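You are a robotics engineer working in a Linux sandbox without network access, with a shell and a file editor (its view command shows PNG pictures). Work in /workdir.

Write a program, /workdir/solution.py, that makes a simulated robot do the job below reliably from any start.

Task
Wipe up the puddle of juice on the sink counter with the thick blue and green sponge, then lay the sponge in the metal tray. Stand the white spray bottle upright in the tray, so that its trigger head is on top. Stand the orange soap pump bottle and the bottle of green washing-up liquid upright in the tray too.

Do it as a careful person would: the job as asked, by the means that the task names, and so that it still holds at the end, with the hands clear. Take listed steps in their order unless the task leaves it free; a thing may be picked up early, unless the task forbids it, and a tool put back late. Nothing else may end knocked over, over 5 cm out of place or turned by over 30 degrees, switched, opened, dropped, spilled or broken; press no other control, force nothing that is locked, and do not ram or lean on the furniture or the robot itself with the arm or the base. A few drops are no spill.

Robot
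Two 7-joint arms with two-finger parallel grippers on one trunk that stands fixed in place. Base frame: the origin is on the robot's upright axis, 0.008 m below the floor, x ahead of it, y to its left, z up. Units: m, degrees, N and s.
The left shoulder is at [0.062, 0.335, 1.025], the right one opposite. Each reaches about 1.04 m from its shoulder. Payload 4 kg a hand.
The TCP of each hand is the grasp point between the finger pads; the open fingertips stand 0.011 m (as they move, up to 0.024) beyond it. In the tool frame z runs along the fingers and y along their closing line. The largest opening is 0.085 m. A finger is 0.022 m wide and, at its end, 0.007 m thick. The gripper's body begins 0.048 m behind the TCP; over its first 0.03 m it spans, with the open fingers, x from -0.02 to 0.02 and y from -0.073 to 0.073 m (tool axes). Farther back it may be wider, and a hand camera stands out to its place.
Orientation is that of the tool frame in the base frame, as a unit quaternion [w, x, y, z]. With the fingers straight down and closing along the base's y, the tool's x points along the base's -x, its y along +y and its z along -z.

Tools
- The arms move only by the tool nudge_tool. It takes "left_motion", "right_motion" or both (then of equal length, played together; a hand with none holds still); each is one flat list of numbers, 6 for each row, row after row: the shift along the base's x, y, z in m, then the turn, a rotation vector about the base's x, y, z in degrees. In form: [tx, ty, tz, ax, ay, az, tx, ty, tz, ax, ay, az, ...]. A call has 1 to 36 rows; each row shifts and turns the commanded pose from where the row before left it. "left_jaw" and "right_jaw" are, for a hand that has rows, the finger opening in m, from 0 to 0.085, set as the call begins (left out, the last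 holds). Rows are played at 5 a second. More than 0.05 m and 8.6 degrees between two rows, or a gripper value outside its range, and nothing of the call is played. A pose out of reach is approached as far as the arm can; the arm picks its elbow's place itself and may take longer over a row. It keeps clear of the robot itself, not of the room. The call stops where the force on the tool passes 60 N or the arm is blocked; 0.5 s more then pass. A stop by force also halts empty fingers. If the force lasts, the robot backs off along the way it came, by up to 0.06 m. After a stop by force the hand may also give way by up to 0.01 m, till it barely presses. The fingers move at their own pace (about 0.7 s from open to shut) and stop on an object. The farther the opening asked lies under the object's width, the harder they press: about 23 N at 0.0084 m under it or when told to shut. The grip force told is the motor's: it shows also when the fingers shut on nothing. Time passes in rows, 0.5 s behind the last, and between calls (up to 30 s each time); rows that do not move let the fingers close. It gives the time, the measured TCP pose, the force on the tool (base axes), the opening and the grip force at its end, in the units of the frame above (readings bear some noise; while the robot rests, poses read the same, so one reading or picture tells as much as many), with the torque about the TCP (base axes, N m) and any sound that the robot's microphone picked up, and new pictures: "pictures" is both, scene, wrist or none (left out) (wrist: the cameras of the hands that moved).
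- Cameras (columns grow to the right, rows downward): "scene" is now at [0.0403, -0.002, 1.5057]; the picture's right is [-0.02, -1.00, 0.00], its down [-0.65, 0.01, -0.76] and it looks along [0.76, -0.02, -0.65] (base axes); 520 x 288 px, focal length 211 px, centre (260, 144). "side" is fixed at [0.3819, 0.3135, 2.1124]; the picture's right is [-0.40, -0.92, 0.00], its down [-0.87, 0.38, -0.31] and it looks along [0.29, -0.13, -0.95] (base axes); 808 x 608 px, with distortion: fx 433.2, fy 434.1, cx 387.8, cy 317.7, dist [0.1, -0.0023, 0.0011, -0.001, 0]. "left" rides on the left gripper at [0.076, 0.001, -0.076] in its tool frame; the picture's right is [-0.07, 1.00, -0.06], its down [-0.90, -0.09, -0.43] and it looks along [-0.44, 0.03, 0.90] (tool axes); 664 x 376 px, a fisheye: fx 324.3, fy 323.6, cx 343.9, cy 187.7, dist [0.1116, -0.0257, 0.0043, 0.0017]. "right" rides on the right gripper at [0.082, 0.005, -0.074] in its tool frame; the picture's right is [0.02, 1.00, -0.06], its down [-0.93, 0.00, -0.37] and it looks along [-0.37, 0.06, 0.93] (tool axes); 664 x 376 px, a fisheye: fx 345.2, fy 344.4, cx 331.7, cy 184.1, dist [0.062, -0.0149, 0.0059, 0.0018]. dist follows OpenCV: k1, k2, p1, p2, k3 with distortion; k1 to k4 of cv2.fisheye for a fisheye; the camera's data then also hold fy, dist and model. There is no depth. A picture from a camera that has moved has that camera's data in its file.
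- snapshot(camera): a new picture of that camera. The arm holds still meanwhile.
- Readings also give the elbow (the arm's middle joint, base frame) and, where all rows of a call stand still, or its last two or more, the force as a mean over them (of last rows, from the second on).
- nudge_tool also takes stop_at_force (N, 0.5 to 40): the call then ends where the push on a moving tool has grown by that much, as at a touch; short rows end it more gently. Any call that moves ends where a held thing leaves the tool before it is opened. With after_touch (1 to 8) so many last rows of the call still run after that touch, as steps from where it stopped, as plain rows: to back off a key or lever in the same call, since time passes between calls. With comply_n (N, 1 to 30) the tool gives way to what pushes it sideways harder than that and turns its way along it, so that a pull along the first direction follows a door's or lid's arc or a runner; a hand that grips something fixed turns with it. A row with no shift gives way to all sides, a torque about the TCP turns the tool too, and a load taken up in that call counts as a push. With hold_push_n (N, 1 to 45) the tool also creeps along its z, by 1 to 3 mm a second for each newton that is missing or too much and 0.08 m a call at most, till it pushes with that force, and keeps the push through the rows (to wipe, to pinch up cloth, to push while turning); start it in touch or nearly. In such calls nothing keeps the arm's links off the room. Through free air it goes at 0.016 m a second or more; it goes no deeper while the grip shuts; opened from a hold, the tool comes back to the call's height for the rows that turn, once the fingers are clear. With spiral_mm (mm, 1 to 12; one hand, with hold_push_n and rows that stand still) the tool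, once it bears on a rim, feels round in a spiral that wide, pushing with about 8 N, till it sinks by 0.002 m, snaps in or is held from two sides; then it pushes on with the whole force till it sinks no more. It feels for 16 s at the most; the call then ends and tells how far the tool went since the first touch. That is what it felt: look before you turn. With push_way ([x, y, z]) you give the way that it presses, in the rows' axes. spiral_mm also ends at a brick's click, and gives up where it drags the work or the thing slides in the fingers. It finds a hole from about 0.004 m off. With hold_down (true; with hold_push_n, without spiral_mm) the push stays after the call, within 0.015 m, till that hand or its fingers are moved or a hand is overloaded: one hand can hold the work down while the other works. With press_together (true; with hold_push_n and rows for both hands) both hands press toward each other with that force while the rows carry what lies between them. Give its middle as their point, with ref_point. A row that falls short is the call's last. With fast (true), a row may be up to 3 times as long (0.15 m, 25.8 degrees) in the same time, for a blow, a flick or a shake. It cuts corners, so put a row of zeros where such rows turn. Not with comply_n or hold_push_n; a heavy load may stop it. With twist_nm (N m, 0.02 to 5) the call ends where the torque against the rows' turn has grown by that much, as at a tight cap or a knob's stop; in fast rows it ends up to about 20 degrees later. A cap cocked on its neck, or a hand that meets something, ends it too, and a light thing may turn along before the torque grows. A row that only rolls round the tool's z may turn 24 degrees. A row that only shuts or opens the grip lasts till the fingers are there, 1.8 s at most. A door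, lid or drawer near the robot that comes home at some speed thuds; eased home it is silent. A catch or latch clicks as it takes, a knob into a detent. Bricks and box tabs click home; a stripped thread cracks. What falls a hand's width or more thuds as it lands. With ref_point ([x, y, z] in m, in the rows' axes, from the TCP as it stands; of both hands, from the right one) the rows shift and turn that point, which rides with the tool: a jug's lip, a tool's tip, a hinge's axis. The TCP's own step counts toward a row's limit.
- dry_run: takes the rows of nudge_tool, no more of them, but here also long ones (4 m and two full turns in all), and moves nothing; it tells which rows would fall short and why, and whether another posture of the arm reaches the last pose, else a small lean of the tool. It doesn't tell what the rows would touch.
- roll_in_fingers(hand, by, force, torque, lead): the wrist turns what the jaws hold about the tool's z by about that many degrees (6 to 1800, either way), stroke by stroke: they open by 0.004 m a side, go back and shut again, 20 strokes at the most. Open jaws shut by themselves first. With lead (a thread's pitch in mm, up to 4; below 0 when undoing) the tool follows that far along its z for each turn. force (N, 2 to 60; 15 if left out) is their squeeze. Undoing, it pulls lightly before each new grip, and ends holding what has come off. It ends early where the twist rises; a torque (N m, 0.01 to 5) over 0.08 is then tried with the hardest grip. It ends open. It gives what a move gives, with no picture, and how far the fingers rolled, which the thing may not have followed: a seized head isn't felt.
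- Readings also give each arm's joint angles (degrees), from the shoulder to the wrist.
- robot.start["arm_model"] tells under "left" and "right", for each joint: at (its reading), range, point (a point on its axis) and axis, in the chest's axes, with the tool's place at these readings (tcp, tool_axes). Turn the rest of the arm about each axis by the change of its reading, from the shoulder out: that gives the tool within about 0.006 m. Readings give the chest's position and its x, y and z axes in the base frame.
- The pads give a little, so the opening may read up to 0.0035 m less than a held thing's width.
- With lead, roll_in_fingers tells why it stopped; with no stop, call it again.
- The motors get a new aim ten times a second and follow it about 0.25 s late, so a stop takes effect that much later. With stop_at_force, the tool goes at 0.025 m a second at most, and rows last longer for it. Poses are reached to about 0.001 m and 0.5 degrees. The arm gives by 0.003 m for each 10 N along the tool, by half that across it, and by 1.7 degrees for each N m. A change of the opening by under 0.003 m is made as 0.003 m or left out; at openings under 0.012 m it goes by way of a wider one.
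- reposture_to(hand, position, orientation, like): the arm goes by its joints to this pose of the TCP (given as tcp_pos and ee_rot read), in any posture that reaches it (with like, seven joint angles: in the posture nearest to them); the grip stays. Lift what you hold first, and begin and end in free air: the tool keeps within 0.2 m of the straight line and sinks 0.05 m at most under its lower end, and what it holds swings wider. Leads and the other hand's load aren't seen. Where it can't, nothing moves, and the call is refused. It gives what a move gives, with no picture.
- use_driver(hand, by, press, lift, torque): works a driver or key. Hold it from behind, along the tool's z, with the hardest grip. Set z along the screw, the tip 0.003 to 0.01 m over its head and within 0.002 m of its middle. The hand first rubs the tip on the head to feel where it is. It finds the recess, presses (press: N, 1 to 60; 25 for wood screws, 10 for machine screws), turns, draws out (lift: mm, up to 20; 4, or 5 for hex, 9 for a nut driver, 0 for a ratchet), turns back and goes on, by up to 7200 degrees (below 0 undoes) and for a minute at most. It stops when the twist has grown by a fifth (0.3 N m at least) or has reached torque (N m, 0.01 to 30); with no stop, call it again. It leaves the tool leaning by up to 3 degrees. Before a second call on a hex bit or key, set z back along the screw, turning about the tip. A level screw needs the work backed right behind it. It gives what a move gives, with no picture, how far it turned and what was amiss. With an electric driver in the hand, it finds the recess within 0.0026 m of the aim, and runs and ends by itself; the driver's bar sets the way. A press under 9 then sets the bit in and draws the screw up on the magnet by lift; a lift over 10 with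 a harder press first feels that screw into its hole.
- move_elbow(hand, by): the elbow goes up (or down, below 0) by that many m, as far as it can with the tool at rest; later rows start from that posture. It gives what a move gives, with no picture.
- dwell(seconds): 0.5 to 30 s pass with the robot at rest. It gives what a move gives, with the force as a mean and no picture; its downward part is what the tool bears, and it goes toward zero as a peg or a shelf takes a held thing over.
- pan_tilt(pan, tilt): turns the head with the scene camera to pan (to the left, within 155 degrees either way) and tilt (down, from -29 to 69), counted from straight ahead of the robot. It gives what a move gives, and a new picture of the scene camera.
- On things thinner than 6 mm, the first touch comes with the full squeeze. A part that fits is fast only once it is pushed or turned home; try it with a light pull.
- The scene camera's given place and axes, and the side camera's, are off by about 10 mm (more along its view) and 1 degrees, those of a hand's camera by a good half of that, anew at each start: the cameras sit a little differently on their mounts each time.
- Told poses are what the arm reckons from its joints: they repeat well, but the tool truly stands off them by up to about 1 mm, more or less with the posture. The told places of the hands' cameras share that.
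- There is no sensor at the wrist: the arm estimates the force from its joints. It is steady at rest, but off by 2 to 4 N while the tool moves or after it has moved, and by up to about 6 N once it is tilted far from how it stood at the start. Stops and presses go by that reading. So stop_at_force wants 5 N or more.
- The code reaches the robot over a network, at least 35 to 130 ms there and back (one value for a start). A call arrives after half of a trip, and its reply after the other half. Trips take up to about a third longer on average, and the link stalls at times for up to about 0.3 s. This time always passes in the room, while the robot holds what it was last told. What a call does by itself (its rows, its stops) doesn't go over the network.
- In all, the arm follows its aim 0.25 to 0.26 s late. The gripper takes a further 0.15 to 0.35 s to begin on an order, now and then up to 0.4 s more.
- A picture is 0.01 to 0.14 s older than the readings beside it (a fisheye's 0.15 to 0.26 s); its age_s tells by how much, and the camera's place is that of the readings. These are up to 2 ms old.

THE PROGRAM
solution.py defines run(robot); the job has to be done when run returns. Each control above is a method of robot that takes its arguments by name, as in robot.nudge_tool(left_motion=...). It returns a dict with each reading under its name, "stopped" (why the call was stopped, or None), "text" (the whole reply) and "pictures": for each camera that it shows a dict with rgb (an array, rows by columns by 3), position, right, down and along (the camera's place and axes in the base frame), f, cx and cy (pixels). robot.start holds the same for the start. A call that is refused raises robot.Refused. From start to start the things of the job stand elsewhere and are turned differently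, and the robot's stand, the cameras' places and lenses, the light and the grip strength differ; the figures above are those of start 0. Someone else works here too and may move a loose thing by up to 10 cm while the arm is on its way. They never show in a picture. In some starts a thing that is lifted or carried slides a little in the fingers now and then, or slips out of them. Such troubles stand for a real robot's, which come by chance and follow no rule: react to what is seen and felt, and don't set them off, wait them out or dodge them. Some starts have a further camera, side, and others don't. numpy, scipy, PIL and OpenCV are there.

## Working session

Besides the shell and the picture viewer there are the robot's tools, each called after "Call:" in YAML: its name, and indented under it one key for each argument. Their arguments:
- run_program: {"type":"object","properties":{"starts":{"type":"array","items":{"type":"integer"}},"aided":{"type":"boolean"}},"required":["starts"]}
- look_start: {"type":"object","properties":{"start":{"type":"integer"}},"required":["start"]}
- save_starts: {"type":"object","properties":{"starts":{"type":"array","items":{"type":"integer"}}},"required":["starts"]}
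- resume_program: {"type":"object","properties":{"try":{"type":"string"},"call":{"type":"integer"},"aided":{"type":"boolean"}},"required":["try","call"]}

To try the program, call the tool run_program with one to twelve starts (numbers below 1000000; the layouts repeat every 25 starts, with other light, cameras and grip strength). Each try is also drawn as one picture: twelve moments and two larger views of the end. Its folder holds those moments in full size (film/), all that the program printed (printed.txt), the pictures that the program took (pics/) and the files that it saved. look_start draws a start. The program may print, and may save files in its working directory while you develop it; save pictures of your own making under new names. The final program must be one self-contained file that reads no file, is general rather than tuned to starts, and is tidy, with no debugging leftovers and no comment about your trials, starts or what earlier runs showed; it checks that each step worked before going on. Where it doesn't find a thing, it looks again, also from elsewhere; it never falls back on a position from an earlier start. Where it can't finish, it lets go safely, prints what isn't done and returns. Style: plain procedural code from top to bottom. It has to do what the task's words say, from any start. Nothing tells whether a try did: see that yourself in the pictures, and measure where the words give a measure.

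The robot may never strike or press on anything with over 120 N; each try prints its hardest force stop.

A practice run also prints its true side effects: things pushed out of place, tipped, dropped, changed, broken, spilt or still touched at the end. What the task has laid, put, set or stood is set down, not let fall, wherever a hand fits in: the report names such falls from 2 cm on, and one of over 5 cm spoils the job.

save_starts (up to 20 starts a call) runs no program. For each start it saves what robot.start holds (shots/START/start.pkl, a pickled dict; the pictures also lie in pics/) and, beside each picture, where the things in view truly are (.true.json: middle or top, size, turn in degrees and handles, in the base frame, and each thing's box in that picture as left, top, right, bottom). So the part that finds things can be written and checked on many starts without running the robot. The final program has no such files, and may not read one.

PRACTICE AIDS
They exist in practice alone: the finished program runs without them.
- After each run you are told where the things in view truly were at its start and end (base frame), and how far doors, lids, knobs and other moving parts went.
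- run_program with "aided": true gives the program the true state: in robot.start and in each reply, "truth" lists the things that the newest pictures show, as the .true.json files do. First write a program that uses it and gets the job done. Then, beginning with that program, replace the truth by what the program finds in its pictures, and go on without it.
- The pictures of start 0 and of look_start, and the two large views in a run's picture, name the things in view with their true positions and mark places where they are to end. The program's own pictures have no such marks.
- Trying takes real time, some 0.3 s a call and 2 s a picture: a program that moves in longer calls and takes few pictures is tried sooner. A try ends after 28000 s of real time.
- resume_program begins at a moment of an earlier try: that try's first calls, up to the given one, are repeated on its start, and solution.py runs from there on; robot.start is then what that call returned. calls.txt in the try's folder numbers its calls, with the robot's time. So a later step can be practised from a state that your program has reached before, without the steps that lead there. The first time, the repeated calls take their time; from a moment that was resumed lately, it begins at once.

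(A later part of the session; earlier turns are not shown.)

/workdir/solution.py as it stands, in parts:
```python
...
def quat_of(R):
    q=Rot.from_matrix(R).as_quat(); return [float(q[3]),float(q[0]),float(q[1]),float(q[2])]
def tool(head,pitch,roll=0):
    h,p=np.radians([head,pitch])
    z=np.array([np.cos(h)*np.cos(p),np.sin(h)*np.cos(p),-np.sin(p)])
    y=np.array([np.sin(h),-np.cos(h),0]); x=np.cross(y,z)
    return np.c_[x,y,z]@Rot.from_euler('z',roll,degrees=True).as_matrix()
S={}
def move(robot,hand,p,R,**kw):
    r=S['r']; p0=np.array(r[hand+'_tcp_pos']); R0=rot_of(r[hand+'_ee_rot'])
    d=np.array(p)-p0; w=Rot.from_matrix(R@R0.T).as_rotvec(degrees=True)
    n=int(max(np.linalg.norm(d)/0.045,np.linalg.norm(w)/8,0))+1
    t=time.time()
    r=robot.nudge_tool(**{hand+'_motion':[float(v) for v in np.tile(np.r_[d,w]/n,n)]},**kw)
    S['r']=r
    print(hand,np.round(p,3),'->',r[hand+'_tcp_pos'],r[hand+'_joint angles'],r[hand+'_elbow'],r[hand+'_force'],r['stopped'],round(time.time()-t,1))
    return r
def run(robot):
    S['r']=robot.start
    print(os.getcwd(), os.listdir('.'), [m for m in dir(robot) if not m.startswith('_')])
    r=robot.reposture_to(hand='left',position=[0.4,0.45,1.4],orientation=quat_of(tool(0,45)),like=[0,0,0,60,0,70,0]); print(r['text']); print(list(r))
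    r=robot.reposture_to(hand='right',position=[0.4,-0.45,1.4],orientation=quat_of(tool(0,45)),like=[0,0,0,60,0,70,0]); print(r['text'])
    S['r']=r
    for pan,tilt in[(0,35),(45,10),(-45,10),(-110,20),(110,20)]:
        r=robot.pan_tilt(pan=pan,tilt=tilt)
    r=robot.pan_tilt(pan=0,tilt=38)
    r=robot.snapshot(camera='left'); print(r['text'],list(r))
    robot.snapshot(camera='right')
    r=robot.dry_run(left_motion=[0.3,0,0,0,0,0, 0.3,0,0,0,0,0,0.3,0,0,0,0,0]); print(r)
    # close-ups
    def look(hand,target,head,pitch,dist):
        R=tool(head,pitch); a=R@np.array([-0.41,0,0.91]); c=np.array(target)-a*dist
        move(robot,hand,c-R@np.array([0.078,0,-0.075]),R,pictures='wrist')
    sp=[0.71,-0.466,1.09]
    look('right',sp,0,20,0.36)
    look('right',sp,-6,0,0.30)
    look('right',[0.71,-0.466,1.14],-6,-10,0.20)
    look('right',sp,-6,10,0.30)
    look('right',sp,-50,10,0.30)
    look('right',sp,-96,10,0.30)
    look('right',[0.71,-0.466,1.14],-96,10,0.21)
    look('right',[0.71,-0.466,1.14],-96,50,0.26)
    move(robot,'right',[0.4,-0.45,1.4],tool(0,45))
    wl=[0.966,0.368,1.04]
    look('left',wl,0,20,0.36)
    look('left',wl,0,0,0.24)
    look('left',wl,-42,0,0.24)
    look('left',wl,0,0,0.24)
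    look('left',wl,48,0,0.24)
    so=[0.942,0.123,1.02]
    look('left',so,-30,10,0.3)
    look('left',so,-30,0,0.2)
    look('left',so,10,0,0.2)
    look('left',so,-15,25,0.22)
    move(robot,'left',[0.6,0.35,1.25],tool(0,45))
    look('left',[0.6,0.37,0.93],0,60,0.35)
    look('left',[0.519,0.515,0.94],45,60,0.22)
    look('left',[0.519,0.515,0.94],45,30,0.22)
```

View /workdir/v/a.png

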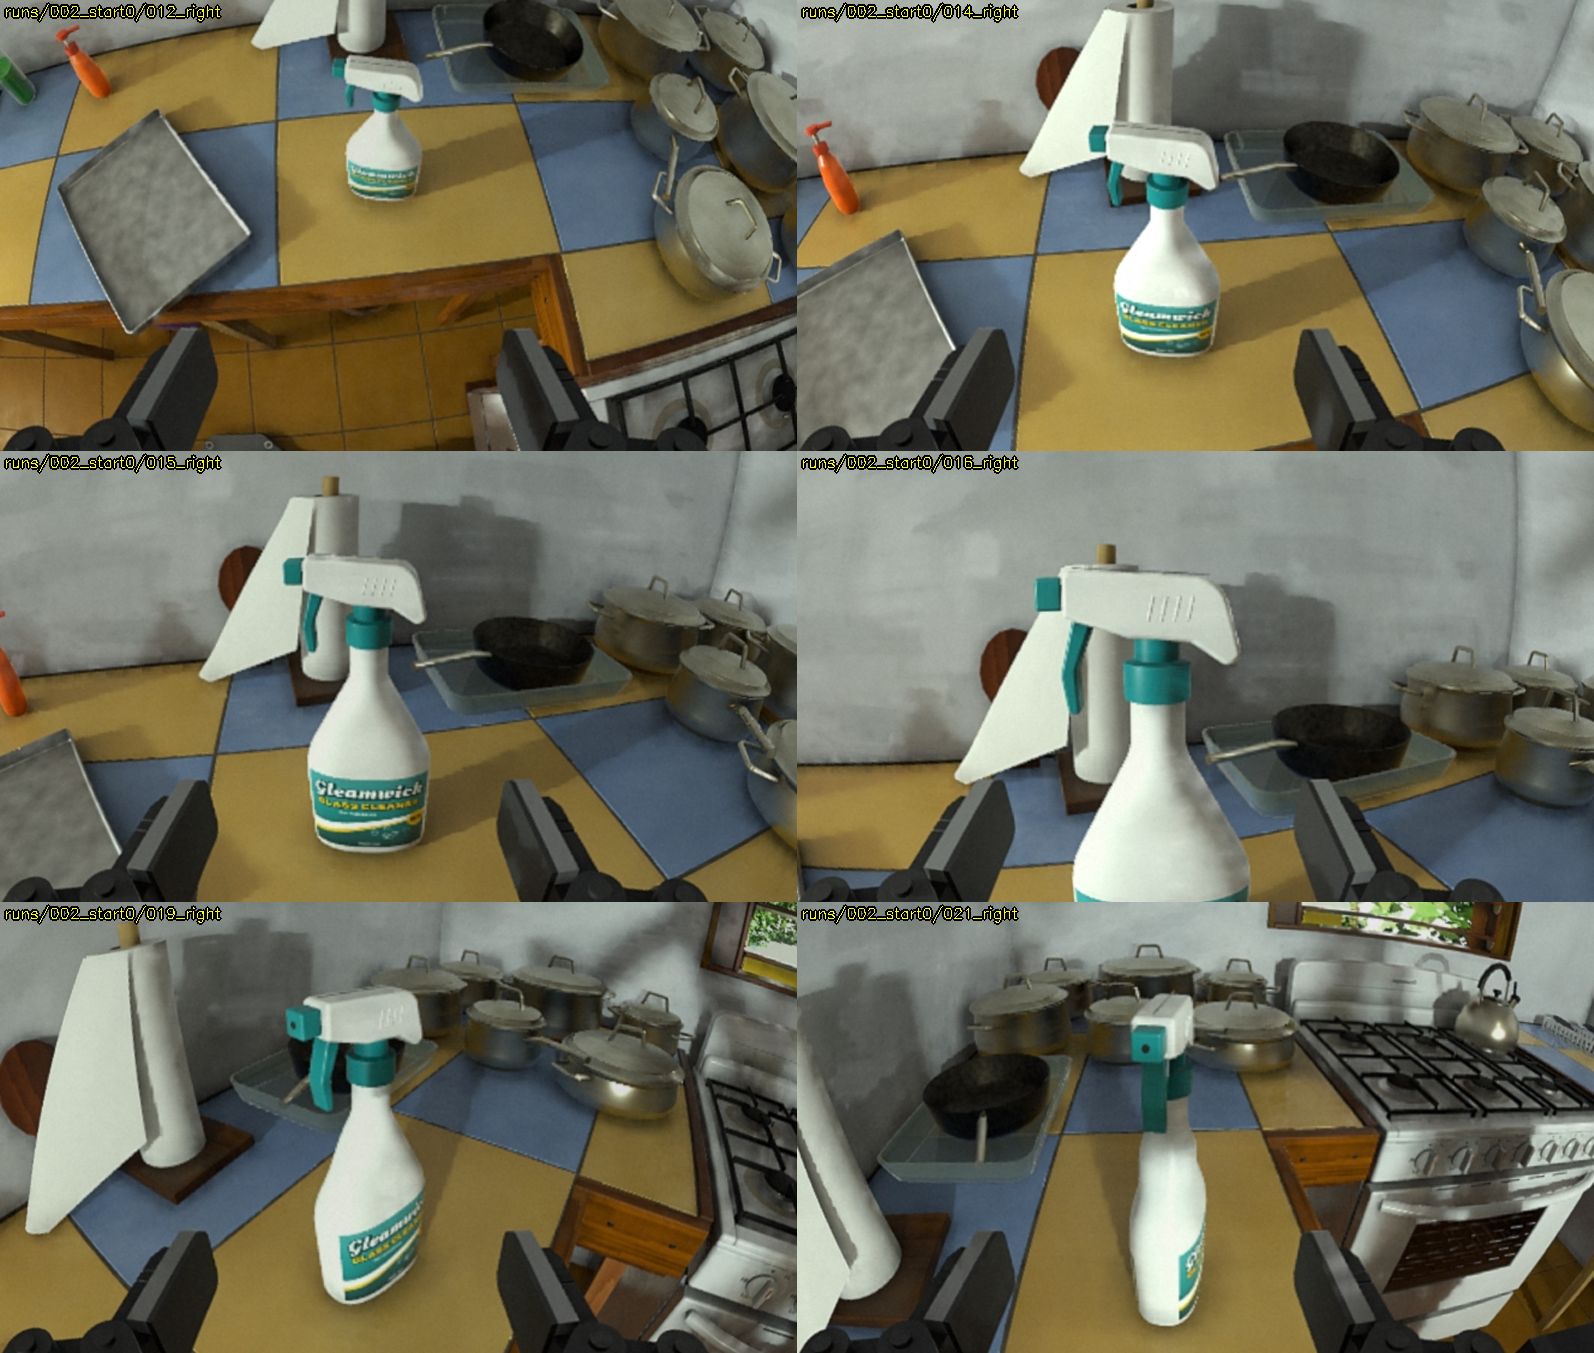

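View /workdir/v/b.png

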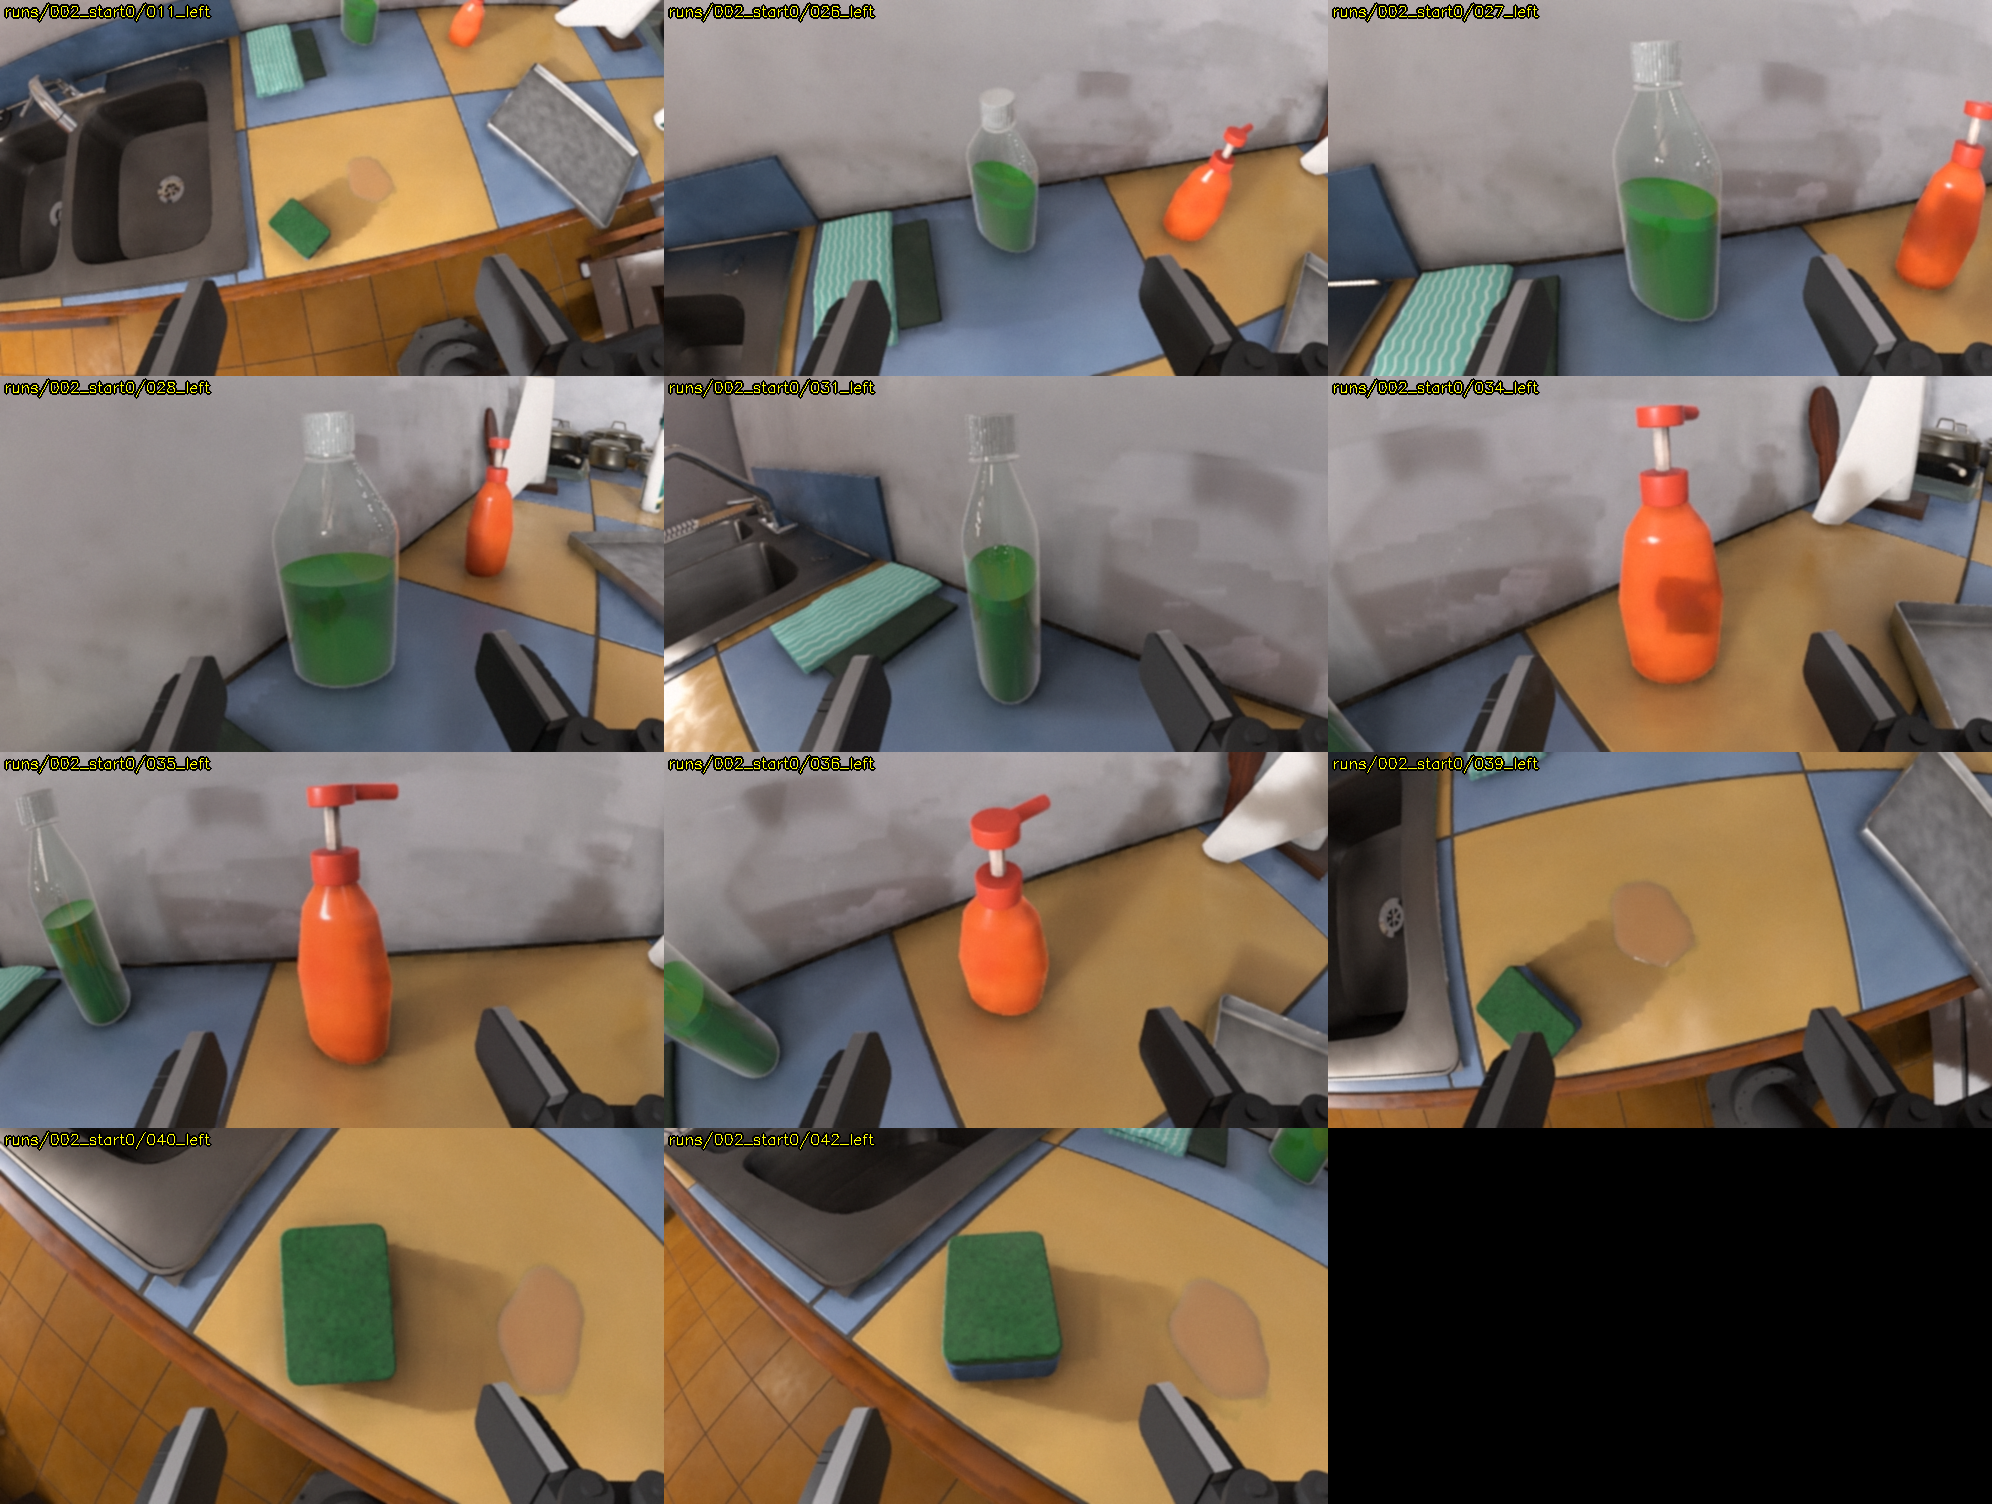

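```bash
cd /workdir && cat > camlib.py <<'E'
import cv2, json, numpy as np
def load(path):
    path=path.replace('.png','')
    c=json.load(open(path+'.json'))
    for k in('position','right','down','along','dist'):
        if k in c: c[k]=np.array(c[k],float)
    c['rgb']=cv2.imread(path+'.png')[...,::-1].copy()
    return c
def proj(c,P):
    P=np.asarray(P,float); q=(P-c['position'])@np.c_[c['right'],c['down'],c['along']]
    x,y,z=q[...,0],q[...,1],q[...,2]
    if c.get('model')=='fisheye':
        r=np.hypot(x,y)+1e-12; t=np.arctan2(r,z); k=c['dist']; t2=t*t
        s=t*(1+t2*(k[0]+t2*(k[1]+t2*(k[2]+t2*k[3]))))/r
        u,v=x*s,y*s
    else:
        u,v=x/z,y/z
        if 'dist' in c:
            k1,k2,p1,p2,k3=c['dist']; r2=u*u+v*v; g=1+r2*(k1+r2*(k2+r2*k3))
            u,v=u*g+2*p1*u*v+p2*(r2+2*u*u), v*g+p1*(r2+2*v*v)+2*p2*u*v
    return np.stack([c['cx']+c['f']*u,c['cy']+c.get('fy',c['f'])*v],-1)
def warp(c,P):
    uv=proj(c,P).astype(np.float32)
    return cv2.remap(c['rgb'],uv[...,0],uv[...,1],cv2.INTER_CUBIC)
E
cat > rect.py <<'E'
from camlib import *
def ortho(f,ctr,yaw,z0,H,W=0.075,res=0.0003):
    c=load('runs/002_start0/pics/'+f)
    s=np.arange(-W,W,res); z=np.arange(H,-0.02,-res)
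    d=np.array([np.cos(np.radians(yaw)),np.sin(np.radians(yaw)),0])
    P=np.array([*ctr,z0])+s[None,:,None]*d+z[:,None,None]*np.array([0,0,1.])
    im=warp(c,P)[...,::-1].copy(); o=im.copy()
    for k in range(-7,8): 
        x=int((k*0.01+W)/res); cv2.line(o,(x,0),(x,im.shape[0]),(0,0,255) if k==0 else (255,0,0),1)
    for k in range(0,int(H*100)+1):
        y=int((H-k*0.01)/res); cv2.line(o,(0,y),(im.shape[1],y),(0,0,255) if k%5==0 else (255,0,0),1)
    im=cv2.addWeighted(im,0.7,o,0.3,0)
    for k in range(0,int(H*100)+1): cv2.putText(im,str(k),(0,int((H-k*0.01)/res)),0,0.4,(0,255,255),1)
    return im
a=[ortho('015_right',(0.71,-0.466),-96,0.928,0.29),ortho('016_right',(0.71,-0.466),-96,0.928,0.29),ortho('021_right',(0.71,-0.466),-186,0.928,0.29,0.06)]
cv2.imwrite('v/a.png',np.hstack(a))
a=[ortho('028_left',(0.966,0.368),-132,0.928,0.22,0.06),ortho('031_left',(0.966,0.368),-42,0.928,0.22,0.05),ortho('034_left',(0.942,0.123),-120,0.928,0.22,0.05),ortho('035_left',(0.942,0.123),-30,0.928,0.22,0.07)]
cv2.imwrite('v/b.png',np.hstack(a))
E
python3 rect.py
```

```text
(no output)
```

View /workdir/v/a.png

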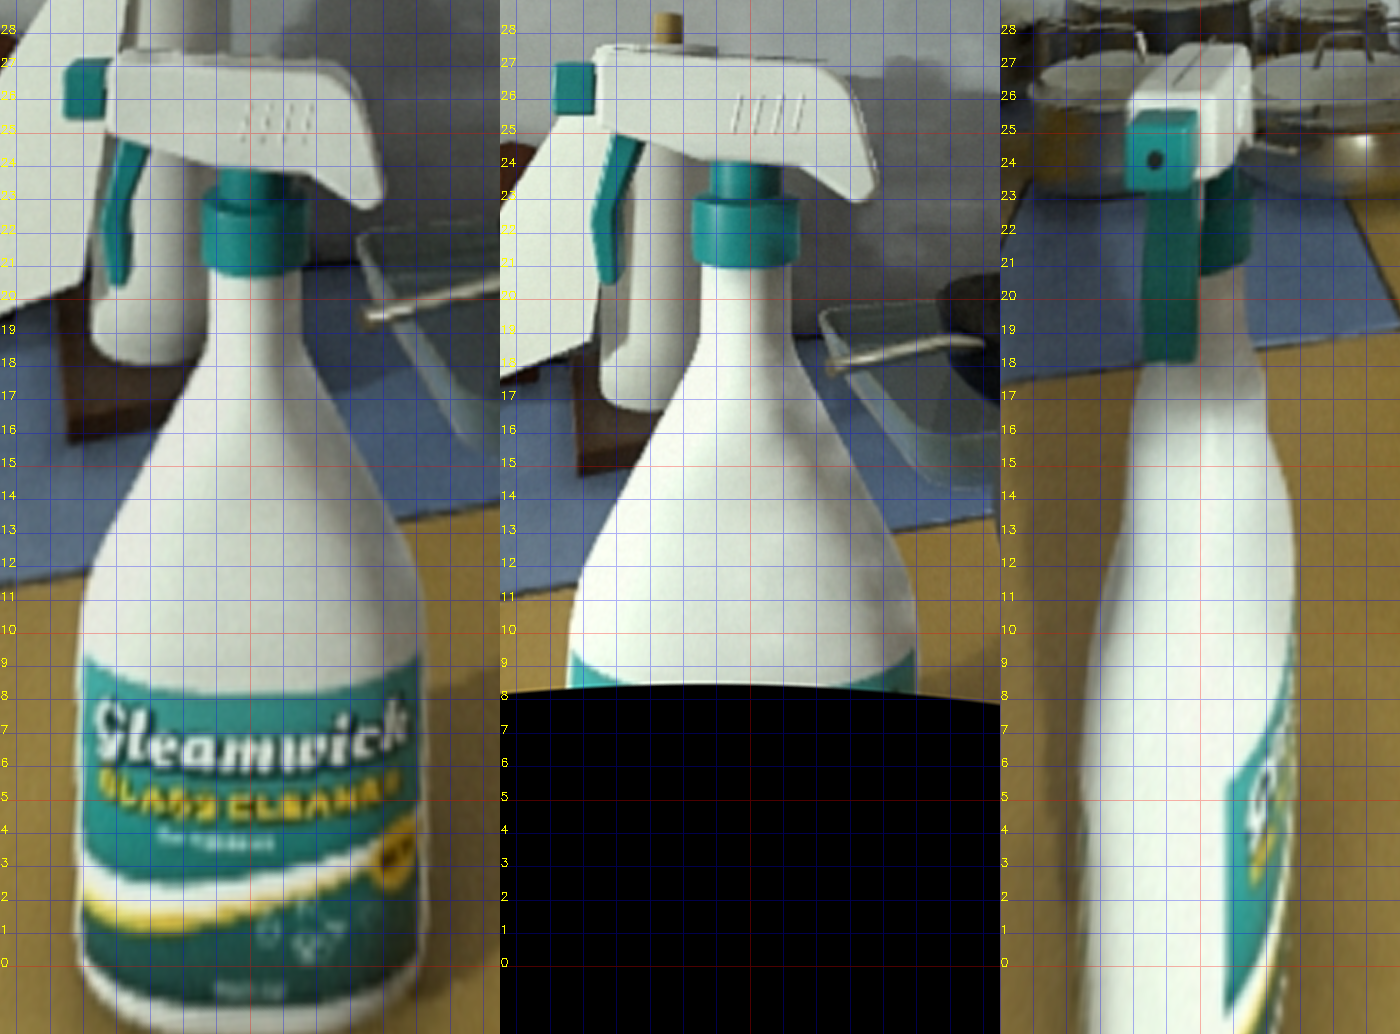

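View /workdir/v/b.png

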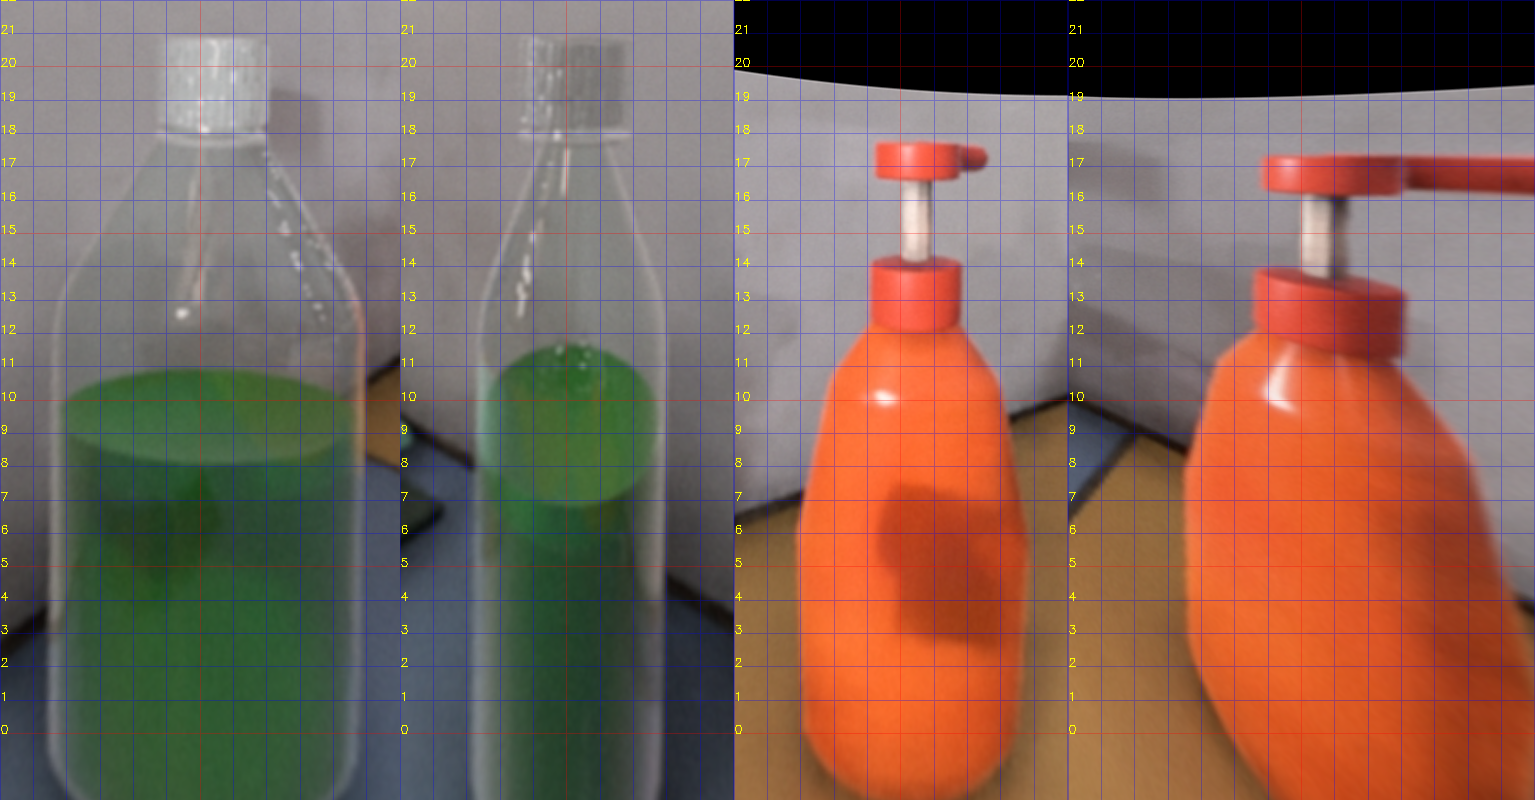

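```bash
cd /workdir && cat > kin.py <<'E'
import numpy as np, pickle, re
from scipy.spatial.transform import Rotation as Rot
def rodr(a,t):
    K=np.array([[0,-a[2],a[1]],[a[2],0,-a[0]],[-a[1],a[0],0]]); return np.eye(3)+np.sin(t)*K+(1-np.cos(t))*K@K
def fk(m,q,chest=np.array([0,0,1.0248])):
    R=np.eye(3); t=np.zeros(3); P=[];A=[]
    for p,a,d in zip(np.array(m['point']),np.array(m['axis']),np.radians(np.array(q)-m['at'])):
        a=a/np.linalg.norm(a)
        P.append(R@p+t); A.append(R@a); Q=rodr(a,d); t=t+R@(p-Q@p); R=R@Q
    return R@m['tcp']+t+chest, R@np.array(m['tool_axes']).T, np.array(P)+chest, np.array(A)
def track(m,q,p1,R1,w=np.ones(7),n=40):
    q=np.array(q,float); p0,R0,_,_=fk(m,q); rv=Rot.from_matrix(R1@R0.T).as_rotvec()
    for s in list(np.linspace(0,1,n+1)[1:])+[1,1]:
        p,R,P,A=fk(m,q); e=np.r_[p0+s*(p1-p0)-p, Rot.from_matrix(Rot.from_rotvec(s*rv).as_matrix()@R0@R.T).as_rotvec()]
        J=np.r_[np.cross(A,p-P).T,A.T]*w
        q+=np.degrees(w*(J.T@np.linalg.solve(J@J.T+1e-5*np.eye(6),e)))
    return q
if __name__=='__main__':
    np.set_printoptions(precision=1,suppress=True,linewidth=200)
    s=pickle.load(open('shots/0/start.pkl','rb'))
    last={'left':[-4.8,-14.2,22.6,67,-14.8,85.6,24.5],'right':[-1.4,-14.4,24.3,66.7,-13.2,85.7,23.3]}
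    for l in open('runs/002_start0/printed.txt'):
        if '->' in l and l[:4] in('left','righ'):
            h=l.split()[0]; g=re.findall(r'\[[^\]]*\]',l); q=eval(g[2]); m=s['arm_model'][h]
            p,R,P,A=fk(m,q); qq=track(m,last[h],p,R)
            print(h,(p-eval(g[1]))*1000,np.array(q),qq-q,(fk(m,qq)[2][3]-P[3])*100); last[h]=q
    np.set_printoptions(precision=4)
    for h in('left','right'):
        print(fk(s['arm_model'][h],np.zeros(7)))
E
python3 kin.py
```

```text
right [0.3 0.5 0.3] [ 19.5 -23.7  40.2 121.1 -44.2  16.3  64.1] [  5.2  -1.9   2.1   0.   11.9  -2.4 -11.2] [-0.5 -1.9 -0.6]
right [ 0.2  0.1 -0.4] [ 79.9 -55.5  57.8 145.1 -43.7 -53.7  79.9] [ -9.1  11.3   5.8   0.1  14.5  11.  -18.5] [-3.5  6.4  6.3]
right [-0.2 -0.2 -0.9] [-44.1  35.8 -30.8 140.7  14.3 -88.4  15. ] [ 152.4 -115.8  119.1    2.5  -10.4    9.5   65.7] [ -2.9 -21.5 -26.4]
right [-0.4 -0.3 -0.1] [-48.4  -5.3 -17.7 139.9  39.1 -41.8 -28.2] [-13.5  -0.2 -12.   -0.3   1.9  -1.2  -2.1] [ 0.5  0.9 -0. ]
right [0.2 0.5 0.2] [   3.1   31.   -48.2  103.3  -83.9 -102.8   53.5] [-3.   2.2 -5.6 -0.1  2.1 -3.6  0.4] [ 1.4 -1.2 -0.8]
right [0.3 0.6 0.4] [  28.6   70.8   -9.2    8.4  -87.2 -116.7   96.8] [ -0.8   0.6 -15.1  -0.3  14.8  -1.2   0.2] [ 0.4 -0.5 -0.3]
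right [-0.  -0.5  0.9] [  28.2   73.3   -8.3    2.8  -86.3 -116.7  100.2] [ 0.  -0.   0.1  0.  -0.1  0.  -0. ] [-0.  0.  0.]
right [ 0.2 -0.4  0.6] [  27.9   72.5   -8.8    3.1  -86.7 -116.7  100.3] [ 0. -0.  0.  0. -0.  0.  0.] [-0.  0.  0.]
right [ 0.  -0.3 -0.1] [  56.8  -27.4   35.    67.3 -151.6  -89.3  173. ] [-51.1  12.   -8.3  -0.2 -37.3   4.5  27.2] [-0.9 14.6  3.1]
left [-0.2  0.2 -0.4] [-28.7  19.2 -31.3  97.3 -49.7  -6.3  58.4] [ -7.6   2.3 -11.3  -0.2 -14.   -3.9  17.2] [ 0.2  2.4 -0.6]
left [ 0.   0.3 -0.2] [-36.7  58.3 -53.1 103.6   1.5 -56.8  41.7] [-0.5  0.7 -1.2 -0.  -0.1  0.   1.3] [-0.   0.4 -0.4]
left [-0.3 -0.2  0.6] [ -47.7   98.3 -119.2   49.7   41.1   48.2   68.4] [ 1.9  2.6 -8.6  0.1 10.5  2.9 -4.1] [ 0.8 -1.1 -1.9]
left [-0.2  0.2 -0.3] [-37.4  59.2 -54.5 103.6   1.5 -56.7  43.5] [-1.5  2.1 -3.5 -0.1 -0.4  0.   3.9] [-0.   1.2 -1.3]
left [0.1 0.4 0.6] [ 11.7  74.6 -49.5  46.4 -41.7 -94.6  74.5] [ 0.2 -0.2  0.8  0.  -0.7  0.2 -0.2] [-0.1 -0.1  0.1]
left [-0.  -0.7  0.1] [-44.3  59.7 -75.   99.3  -5.7 -17.3  62.8] [ 0.1 -0.5  0.7  0.   1.9  0.1 -2.4] [-0.1 -0.2  0.3]
left [ 0.1 -0.3  0.1] [-35.2  84.9 -80.4  89.3  16.3 -25.2  66.4] [-0.   0.4 -0.5 -0.  -0.7  0.1  1.2] [-0.   0.1 -0.3]
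left [ 0.1 -0.3  0.4] [ -0.9  78.8 -70.5  83.2 -13.5 -88.3  72.7] [-0.7  2.4 -3.7 -0.   2.8 -0.8  3.2] [ 0.3  0.5 -1.7]
left [-0.2 -0.6  0.8] [-23.5  63.2 -83.8  82.7 -60.1 -46.6 112.4] [-0.   0.5 -0.7 -0.   0.3 -0.5  0.4] [ 0.1  0.1 -0.3]
left [0.  0.4 0.1] [ -58.8   39.9 -115.2   83.1 -109.9  -78.7  136.4] [ 0.  0. -0.  0.  0. -0. -0.] [ 0.  0. -0.]
left [0.2 0.2 0.3] [ -62.8   43.  -116.2   88.2 -119.   -86.9  137.1] [ 0.1  0.1 -0.1  0.   0.1 -0.1 -0.1] [ 0.  0. -0.]
left [ 0.1  0.4 -0.1] [ -70.4   36.2  -99.3  107.9 -113.4  -78.5   91.9] [-0.1 -0.2  0.1 -0.  -0.1  0.2  0.1] [-0.1 -0.1  0.1]
left [ 0.1 -0.3  0.3] [-35.7  22.3 -70.8 141.1 -86.4 -76.9  35.9] [-2.1  3.7 -5.3 -0.  -0.2 -5.1  0.1] [ 1.6  2.  -1.1]
(array([0.06  , 0.3287, 2.0695]), array([[-1.    ,  0.0001, -0.    ],
       [-0.0001, -1.    ,  0.    ],
       [-0.    ,  0.    ,  1.    ]]), array([[0.06  , 0.33  , 0.8964],
       [0.06  , 0.3353, 1.0248],
       [0.06  , 0.3418, 1.2352],
       [0.06  , 0.3354, 1.4456],
       [0.06  , 0.329 , 1.654 ],
       [0.06  , 0.3289, 1.76  ],
       [0.06  , 0.3286, 1.9274]]), array([[ 0.    ,  0.    , -1.    ],
       [-0.    ,  1.    ,  0.    ],
       [ 0.    ,  0.    ,  1.    ],
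       [-0.0001,  1.    , -0.    ],
       [-0.    ,  0.    ,  1.    ],
       [-0.0001,  1.    , -0.0001],
       [-0.    ,  0.    ,  1.    ]]))
(array([ 0.06  , -0.3287,  2.0695]), array([[-1.    , -0.0002,  0.    ],
       [ 0.0002, -1.    ,  0.0001],
       [ 0.    ,  0.0001,  1.    ]]), array([[ 0.06  , -0.33  ,  0.8964],
       [ 0.06  , -0.3353,  1.0248],
       [ 0.06  , -0.3417,  1.2352],
       [ 0.06  , -0.3353,  1.4456],
       [ 0.06  , -0.329 ,  1.6541],
       [ 0.06  , -0.3289,  1.76  ],
       [ 0.06  , -0.3287,  1.9275]]), array([[ 0.    ,  0.    ,  1.    ],
       [-0.    ,  1.    ,  0.    ],
       [ 0.    ,  0.    , -1.    ],
       [ 0.0001,  1.    ,  0.0001],
       [ 0.0001,  0.0001, -1.    ],
       [ 0.0002,  1.    , -0.    ],
       [-0.    , -0.0001, -1.    ]]))
```

```bash
cd /workdir && python3 - <<'E'
s=open('solution.py').read()
head=s[:s.index('def run(robot)')].replace("r[hand+'_joint angles'],r[hand+'_elbow'],r[hand+'_force'],","r[hand+'_force'],r[hand+'_moment'],r[hand+'_width'],r[hand+'_grip_force'],[ (k,r[k]) for k in r if k not in robot.start],")
open('exp_head.py','w').write(head)
open('solution.py','w').write(head+'''
def run(robot):
    S['r']=robot.start
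    r=robot.reposture_to(hand='left',position=[0.45,0.45,1.3],orientation=quat_of(tool(0,70)),like=[0,0,0,60,0,70,0])
    r=robot.reposture_to(hand='right',position=[0.45,-0.1,1.35],orientation=quat_of(tool(55,25)),like=[30,0,0,60,0,70,0])
    S['r']=r; z0=0.928
    L='left'; R=tool(45,90)
    move(robot,L,[0.519,0.515,1.06],R,pictures='wrist')
    move(robot,L,[0.519,0.515,z0+0.031],R)
    move(robot,L,[0.519,0.515,z0+0.031],R,left_jaw=0.045,pictures='wrist')
    move(robot,L,[0.519,0.515,z0+0.09],R)
    R=tool(0,90)
    move(robot,L,[0.60,0.46,z0+0.045],R,pictures='both')
    r=move(robot,L,[0.60,0.46,z0+0.015],R,stop_at_force=6); print(r['text'][-400:],r['text'][:200])
    r=robot.dwell(seconds=0.5); print(r['left_force'],r['left_tcp_pos']); robot.snapshot(camera='right')
    for k in range(2):
        r=robot.nudge_tool(left_motion=[0,-0.02,0,0,0,0]*4,hold_push_n=8); S['r']=r
        print(r['left_force'],r['left_tcp_pos'],r['left_width'],r['stopped'],r['clock'],[ (k,r[k]) for k in r if k not in robot.start])
    robot.snapshot(camera='right')
    move(robot,L,[0.60,0.30,z0+0.10],R)
    move(robot,L,[0.53,0.37,z0+0.2],tool(0,45),pictures='wrist')
    move(robot,L,[0.57,0.46,z0+0.045],R)
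    move(robot,L,[0.57,0.46,z0+0.015],R,stop_at_force=6)
    r=robot.nudge_tool(left_motion=[0,-0.02,0,0,0,0]*8+[0.02,0,0,0,0,0]*3+[0,0.02,0,0,0,0]*8,hold_push_n=8); S['r']=r
    print(r['left_force'],r['left_tcp_pos'],r['left_width'],r['stopped'],r['clock'])
    move(robot,L,[0.63,0.46,z0+0.10],R)
    move(robot,L,[0.53,0.37,z0+0.2],tool(0,45),pictures='wrist')
    R=tool(-48,85)
    move(robot,L,[0.55,-0.06,z0+0.12],tool(-48,90))
    R=tool(-48,90)
    move(robot,L,[0.55,-0.08,z0+0.05],R)
    r=move(robot,L,[0.55,-0.08,z0+0.015],R,stop_at_force=6)
    move(robot,L,r['left_tcp_pos'],R,left_jaw=0.085)
    move(robot,L,[0.55,-0.08,z0+0.2],R,pictures='wrist')
    S['r']=robot.reposture_to(hand='left',position=[0.6,0.3,1.25],orientation=quat_of(tool(-50,15)),like=[0,0,0,60,0,70,0])
    S['r']=robot.reposture_to(hand='right',position=[0.55,-0.5,1.3],orientation=quat_of(tool(20,30)),like=[0,0,0,60,0,70,0])
    def pick(H,xy,h,head,pitch,to,head2,op):
        R=tool(head,pitch); p=np.array([*xy,z0+h])-R[:,2]*0.009
        move(robot,H,p-R[:,2]*0.12,R,pictures='wrist',**{H+'_jaw':op})
        move(robot,H,p,R,pictures='wrist')
        move(robot,H,p,R,pictures='wrist',**{H+'_jaw':0})
        move(robot,H,p+[0,0,0.05],R,pictures='both')
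        R=tool(head2,pitch); p=np.array([*to,z0+h])-R[:,2]*0.009
        move(robot,H,p+[0,0,0.05],R,pictures='both')
        move(robot,H,p+[0,0,0.015],R)
        r=move(robot,H,p+[0,0,-0.015],R,stop_at_force=6)
        p=np.array(r[H+'_tcp_pos'])
        move(robot,H,p,R,**{H+'_jaw':op})
        move(robot,H,p-R[:,2]*0.1,R,pictures='wrist')
        move(robot,H,p-R[:,2]*0.1+[0,0,0.12],R)
    pick('right',(0.7097,-0.469),0.198,40,20,(0.70,-0.12),70,0.06)
    S['r']=robot.reposture_to(hand='right',position=[0.45,-0.45,1.4],orientation=quat_of(tool(20,40)),like=[0,0,0,60,0,70,0])
    pick('left',(0.942,0.123),0.130,-14,25,(0.74,0.03),-25,0.07)
    pick('left',(0.966,0.368),0.19,2,25,(0.64,0.0),-30,0.07)
    robot.snapshot(camera='scene')
''')
E
```

```text
(no output)
```

Call:
run_program:
  starts: [0]
  aided: true

```text
start 0: the program ran to its end; ended at 115 s after 59 calls; force stops 0; side effects: spray cleaner tipped; picture: runs/003_start0/film.png
truly, at the start (base frame, m): sponge middle [0.519, 0.515, 0.944]; baking tray middle [0.66, -0.072, 0.94], turned -138.0 degrees; spray bottle middle [0.71, -0.466, 1.062], turned -96.0 degrees; hand soap bottle middle [0.942, 0.123, 0.997], turned 60.0 degrees; washing-up liquid bottle middle [0.966, 0.368, 1.029], turned -132.0 degrees
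truly, at the end (base frame, m): sponge middle [0.546, -0.076, 0.951]; baking tray middle [0.659, -0.072, 0.94], turned -138.0 degrees; spray bottle middle [0.557, -0.156, 0.967], turned -87.0 degrees; hand soap bottle middle [0.739, 0.028, 1.001], turned 49.0 degrees; washing-up liquid bottle middle [0.642, 0.001, 1.033], turned -165.0 degrees; washing-up liquid cap middle [0.643, 0.001, 1.126], turned -165.0 degrees; hand soap pump middle [0.741, 0.022, 1.096], slid to -0.0 (shut 0.0, open 0.012); spray bottle trigger middle [0.465, -0.125, 0.973], turned to -0.0 degrees (shut 0.0, open 20.0)
truly, parts that move: hand soap pump slides from 0 (shut) to 12 (open) mm: -0 at the start, -0 to -0 on the way, -0 at the end; spray bottle trigger turns from 0 (shut) to 20 (open) degrees: -0 at the start, -0 to -0 on the way, -0 at the end; hanging paper towel turns from 0 (shut) to 50 (open) degrees: -0 at the start, -0 to -0 on the way, -0 at the end
] None 3.5
left [0.651 0.072 1.11 ] -> [0.6512, 0.072, 1.1091] [0.1, 0.6, -1.1] [0.19, -0.21, 0.4] 0.0705 0.1 [("left joints allow a turn about the tool's z of", [320.0, -320.0])] None 3.1
left [0.651 0.072 1.23 ] -> [0.6505, 0.0727, 1.2304] [0.7, 0.3, -1.2] [0.25, -0.31, 0.16] 0.0705 0.0 [("left joints allow a turn about the tool's z of", [50.0, -350.0])] None 4.5
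left [0.849 0.364 1.173] -> [0.8494, 0.3634, 1.1734] [0.8, -0.2, -0.9] [0.45, -0.32, 0.37] 0.0705 0.0 [("left joints allow a turn about the tool's z of", [50.0, -350.0])] None 4.7
left [0.958 0.368 1.122] -> [0.9574, 0.3673, 1.1222] [0.3, -1.2, -1.5] [0.45, -0.38, 0.58] 0.0705 0.1 [("left joints allow a turn about the tool's z of", [40.0, -350.0])] None 4.1
left [0.958 0.368 1.122] -> [0.9575, 0.3679, 1.1217] [-0.7, -0.3, 0.9] [0.29, -0.23, 0.37] 0.0312 22.9 [("left joints allow a turn about the tool's z of", [40.0, -350.0])] None 5.1
left [0.958 0.368 1.172] -> [0.9586, 0.3677, 1.1703] [0.5, 0.1, -4.0] [0.43, -0.03, 0.47] 0.0312 22.5 [("left joints allow a turn about the tool's z of", [30.0, -350.0])] None 5.3
left [0.633 0.004 1.172] -> [0.6322, 0.0035, 1.1708] [0.1, 0.7, -5.1] [0.16, -0.22, 0.34] 0.0312 22.6 [("left joints allow a turn about the tool's z of", [350.0, -270.0])] None 11.5
left [0.633 0.004 1.137] -> [0.6336, 0.0044, 1.1384] [-0.4, -0.2, -3.8] [0.25, -0.27, 0.5] 0.0312 22.6 [("left joints allow a turn about the tool's z of", [330.0, -330.0])] None 4.8
left [0.633 0.004 1.107] -> [0.6337, 0.0043, 1.1261] [-0.2, 0.5, -2.6] [0.14, -0.14, 0.24] 0.0312 22.2 [("left joints allow a turn about the tool's z of", [330.0, -330.0]), ('stopped in row 1 (left hand)', "the force on the tool changed by as much as was asked; the commanded pose now lies on the row's line, as far along as the tool got")] stopped in row 1 (left hand): the force on the tool changed by as much as was asked; the commanded pose now lies on the row's line, as far along as the tool got 4.3
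left [0.634 0.004 1.126] -> [0.6333, 0.0043, 1.1261] [0.3, 1.1, -0.6] [0.15, -0.36, 0.16] 0.0699 0.0 [("left joints allow a turn about the tool's z of", [330.0, -330.0])] None 3.1
left [0.555 0.05  1.168] -> [0.5552, 0.0498, 1.1685] [1.2, 0.8, -0.5] [0.15, -0.19, 0.2] 0.0699 0.0 [("left joints allow a turn about the tool's z of", [210.0, -270.0])] None 3.0
left [0.555 0.05  1.288] -> [0.5547, 0.0494, 1.2883] [0.8, 1.5, -1.8] [-0.23, -0.38, -0.01] 0.0699 0.0 [("left joints allow a turn about the tool's z of", [170.0, -190.0])] None 5.7
```

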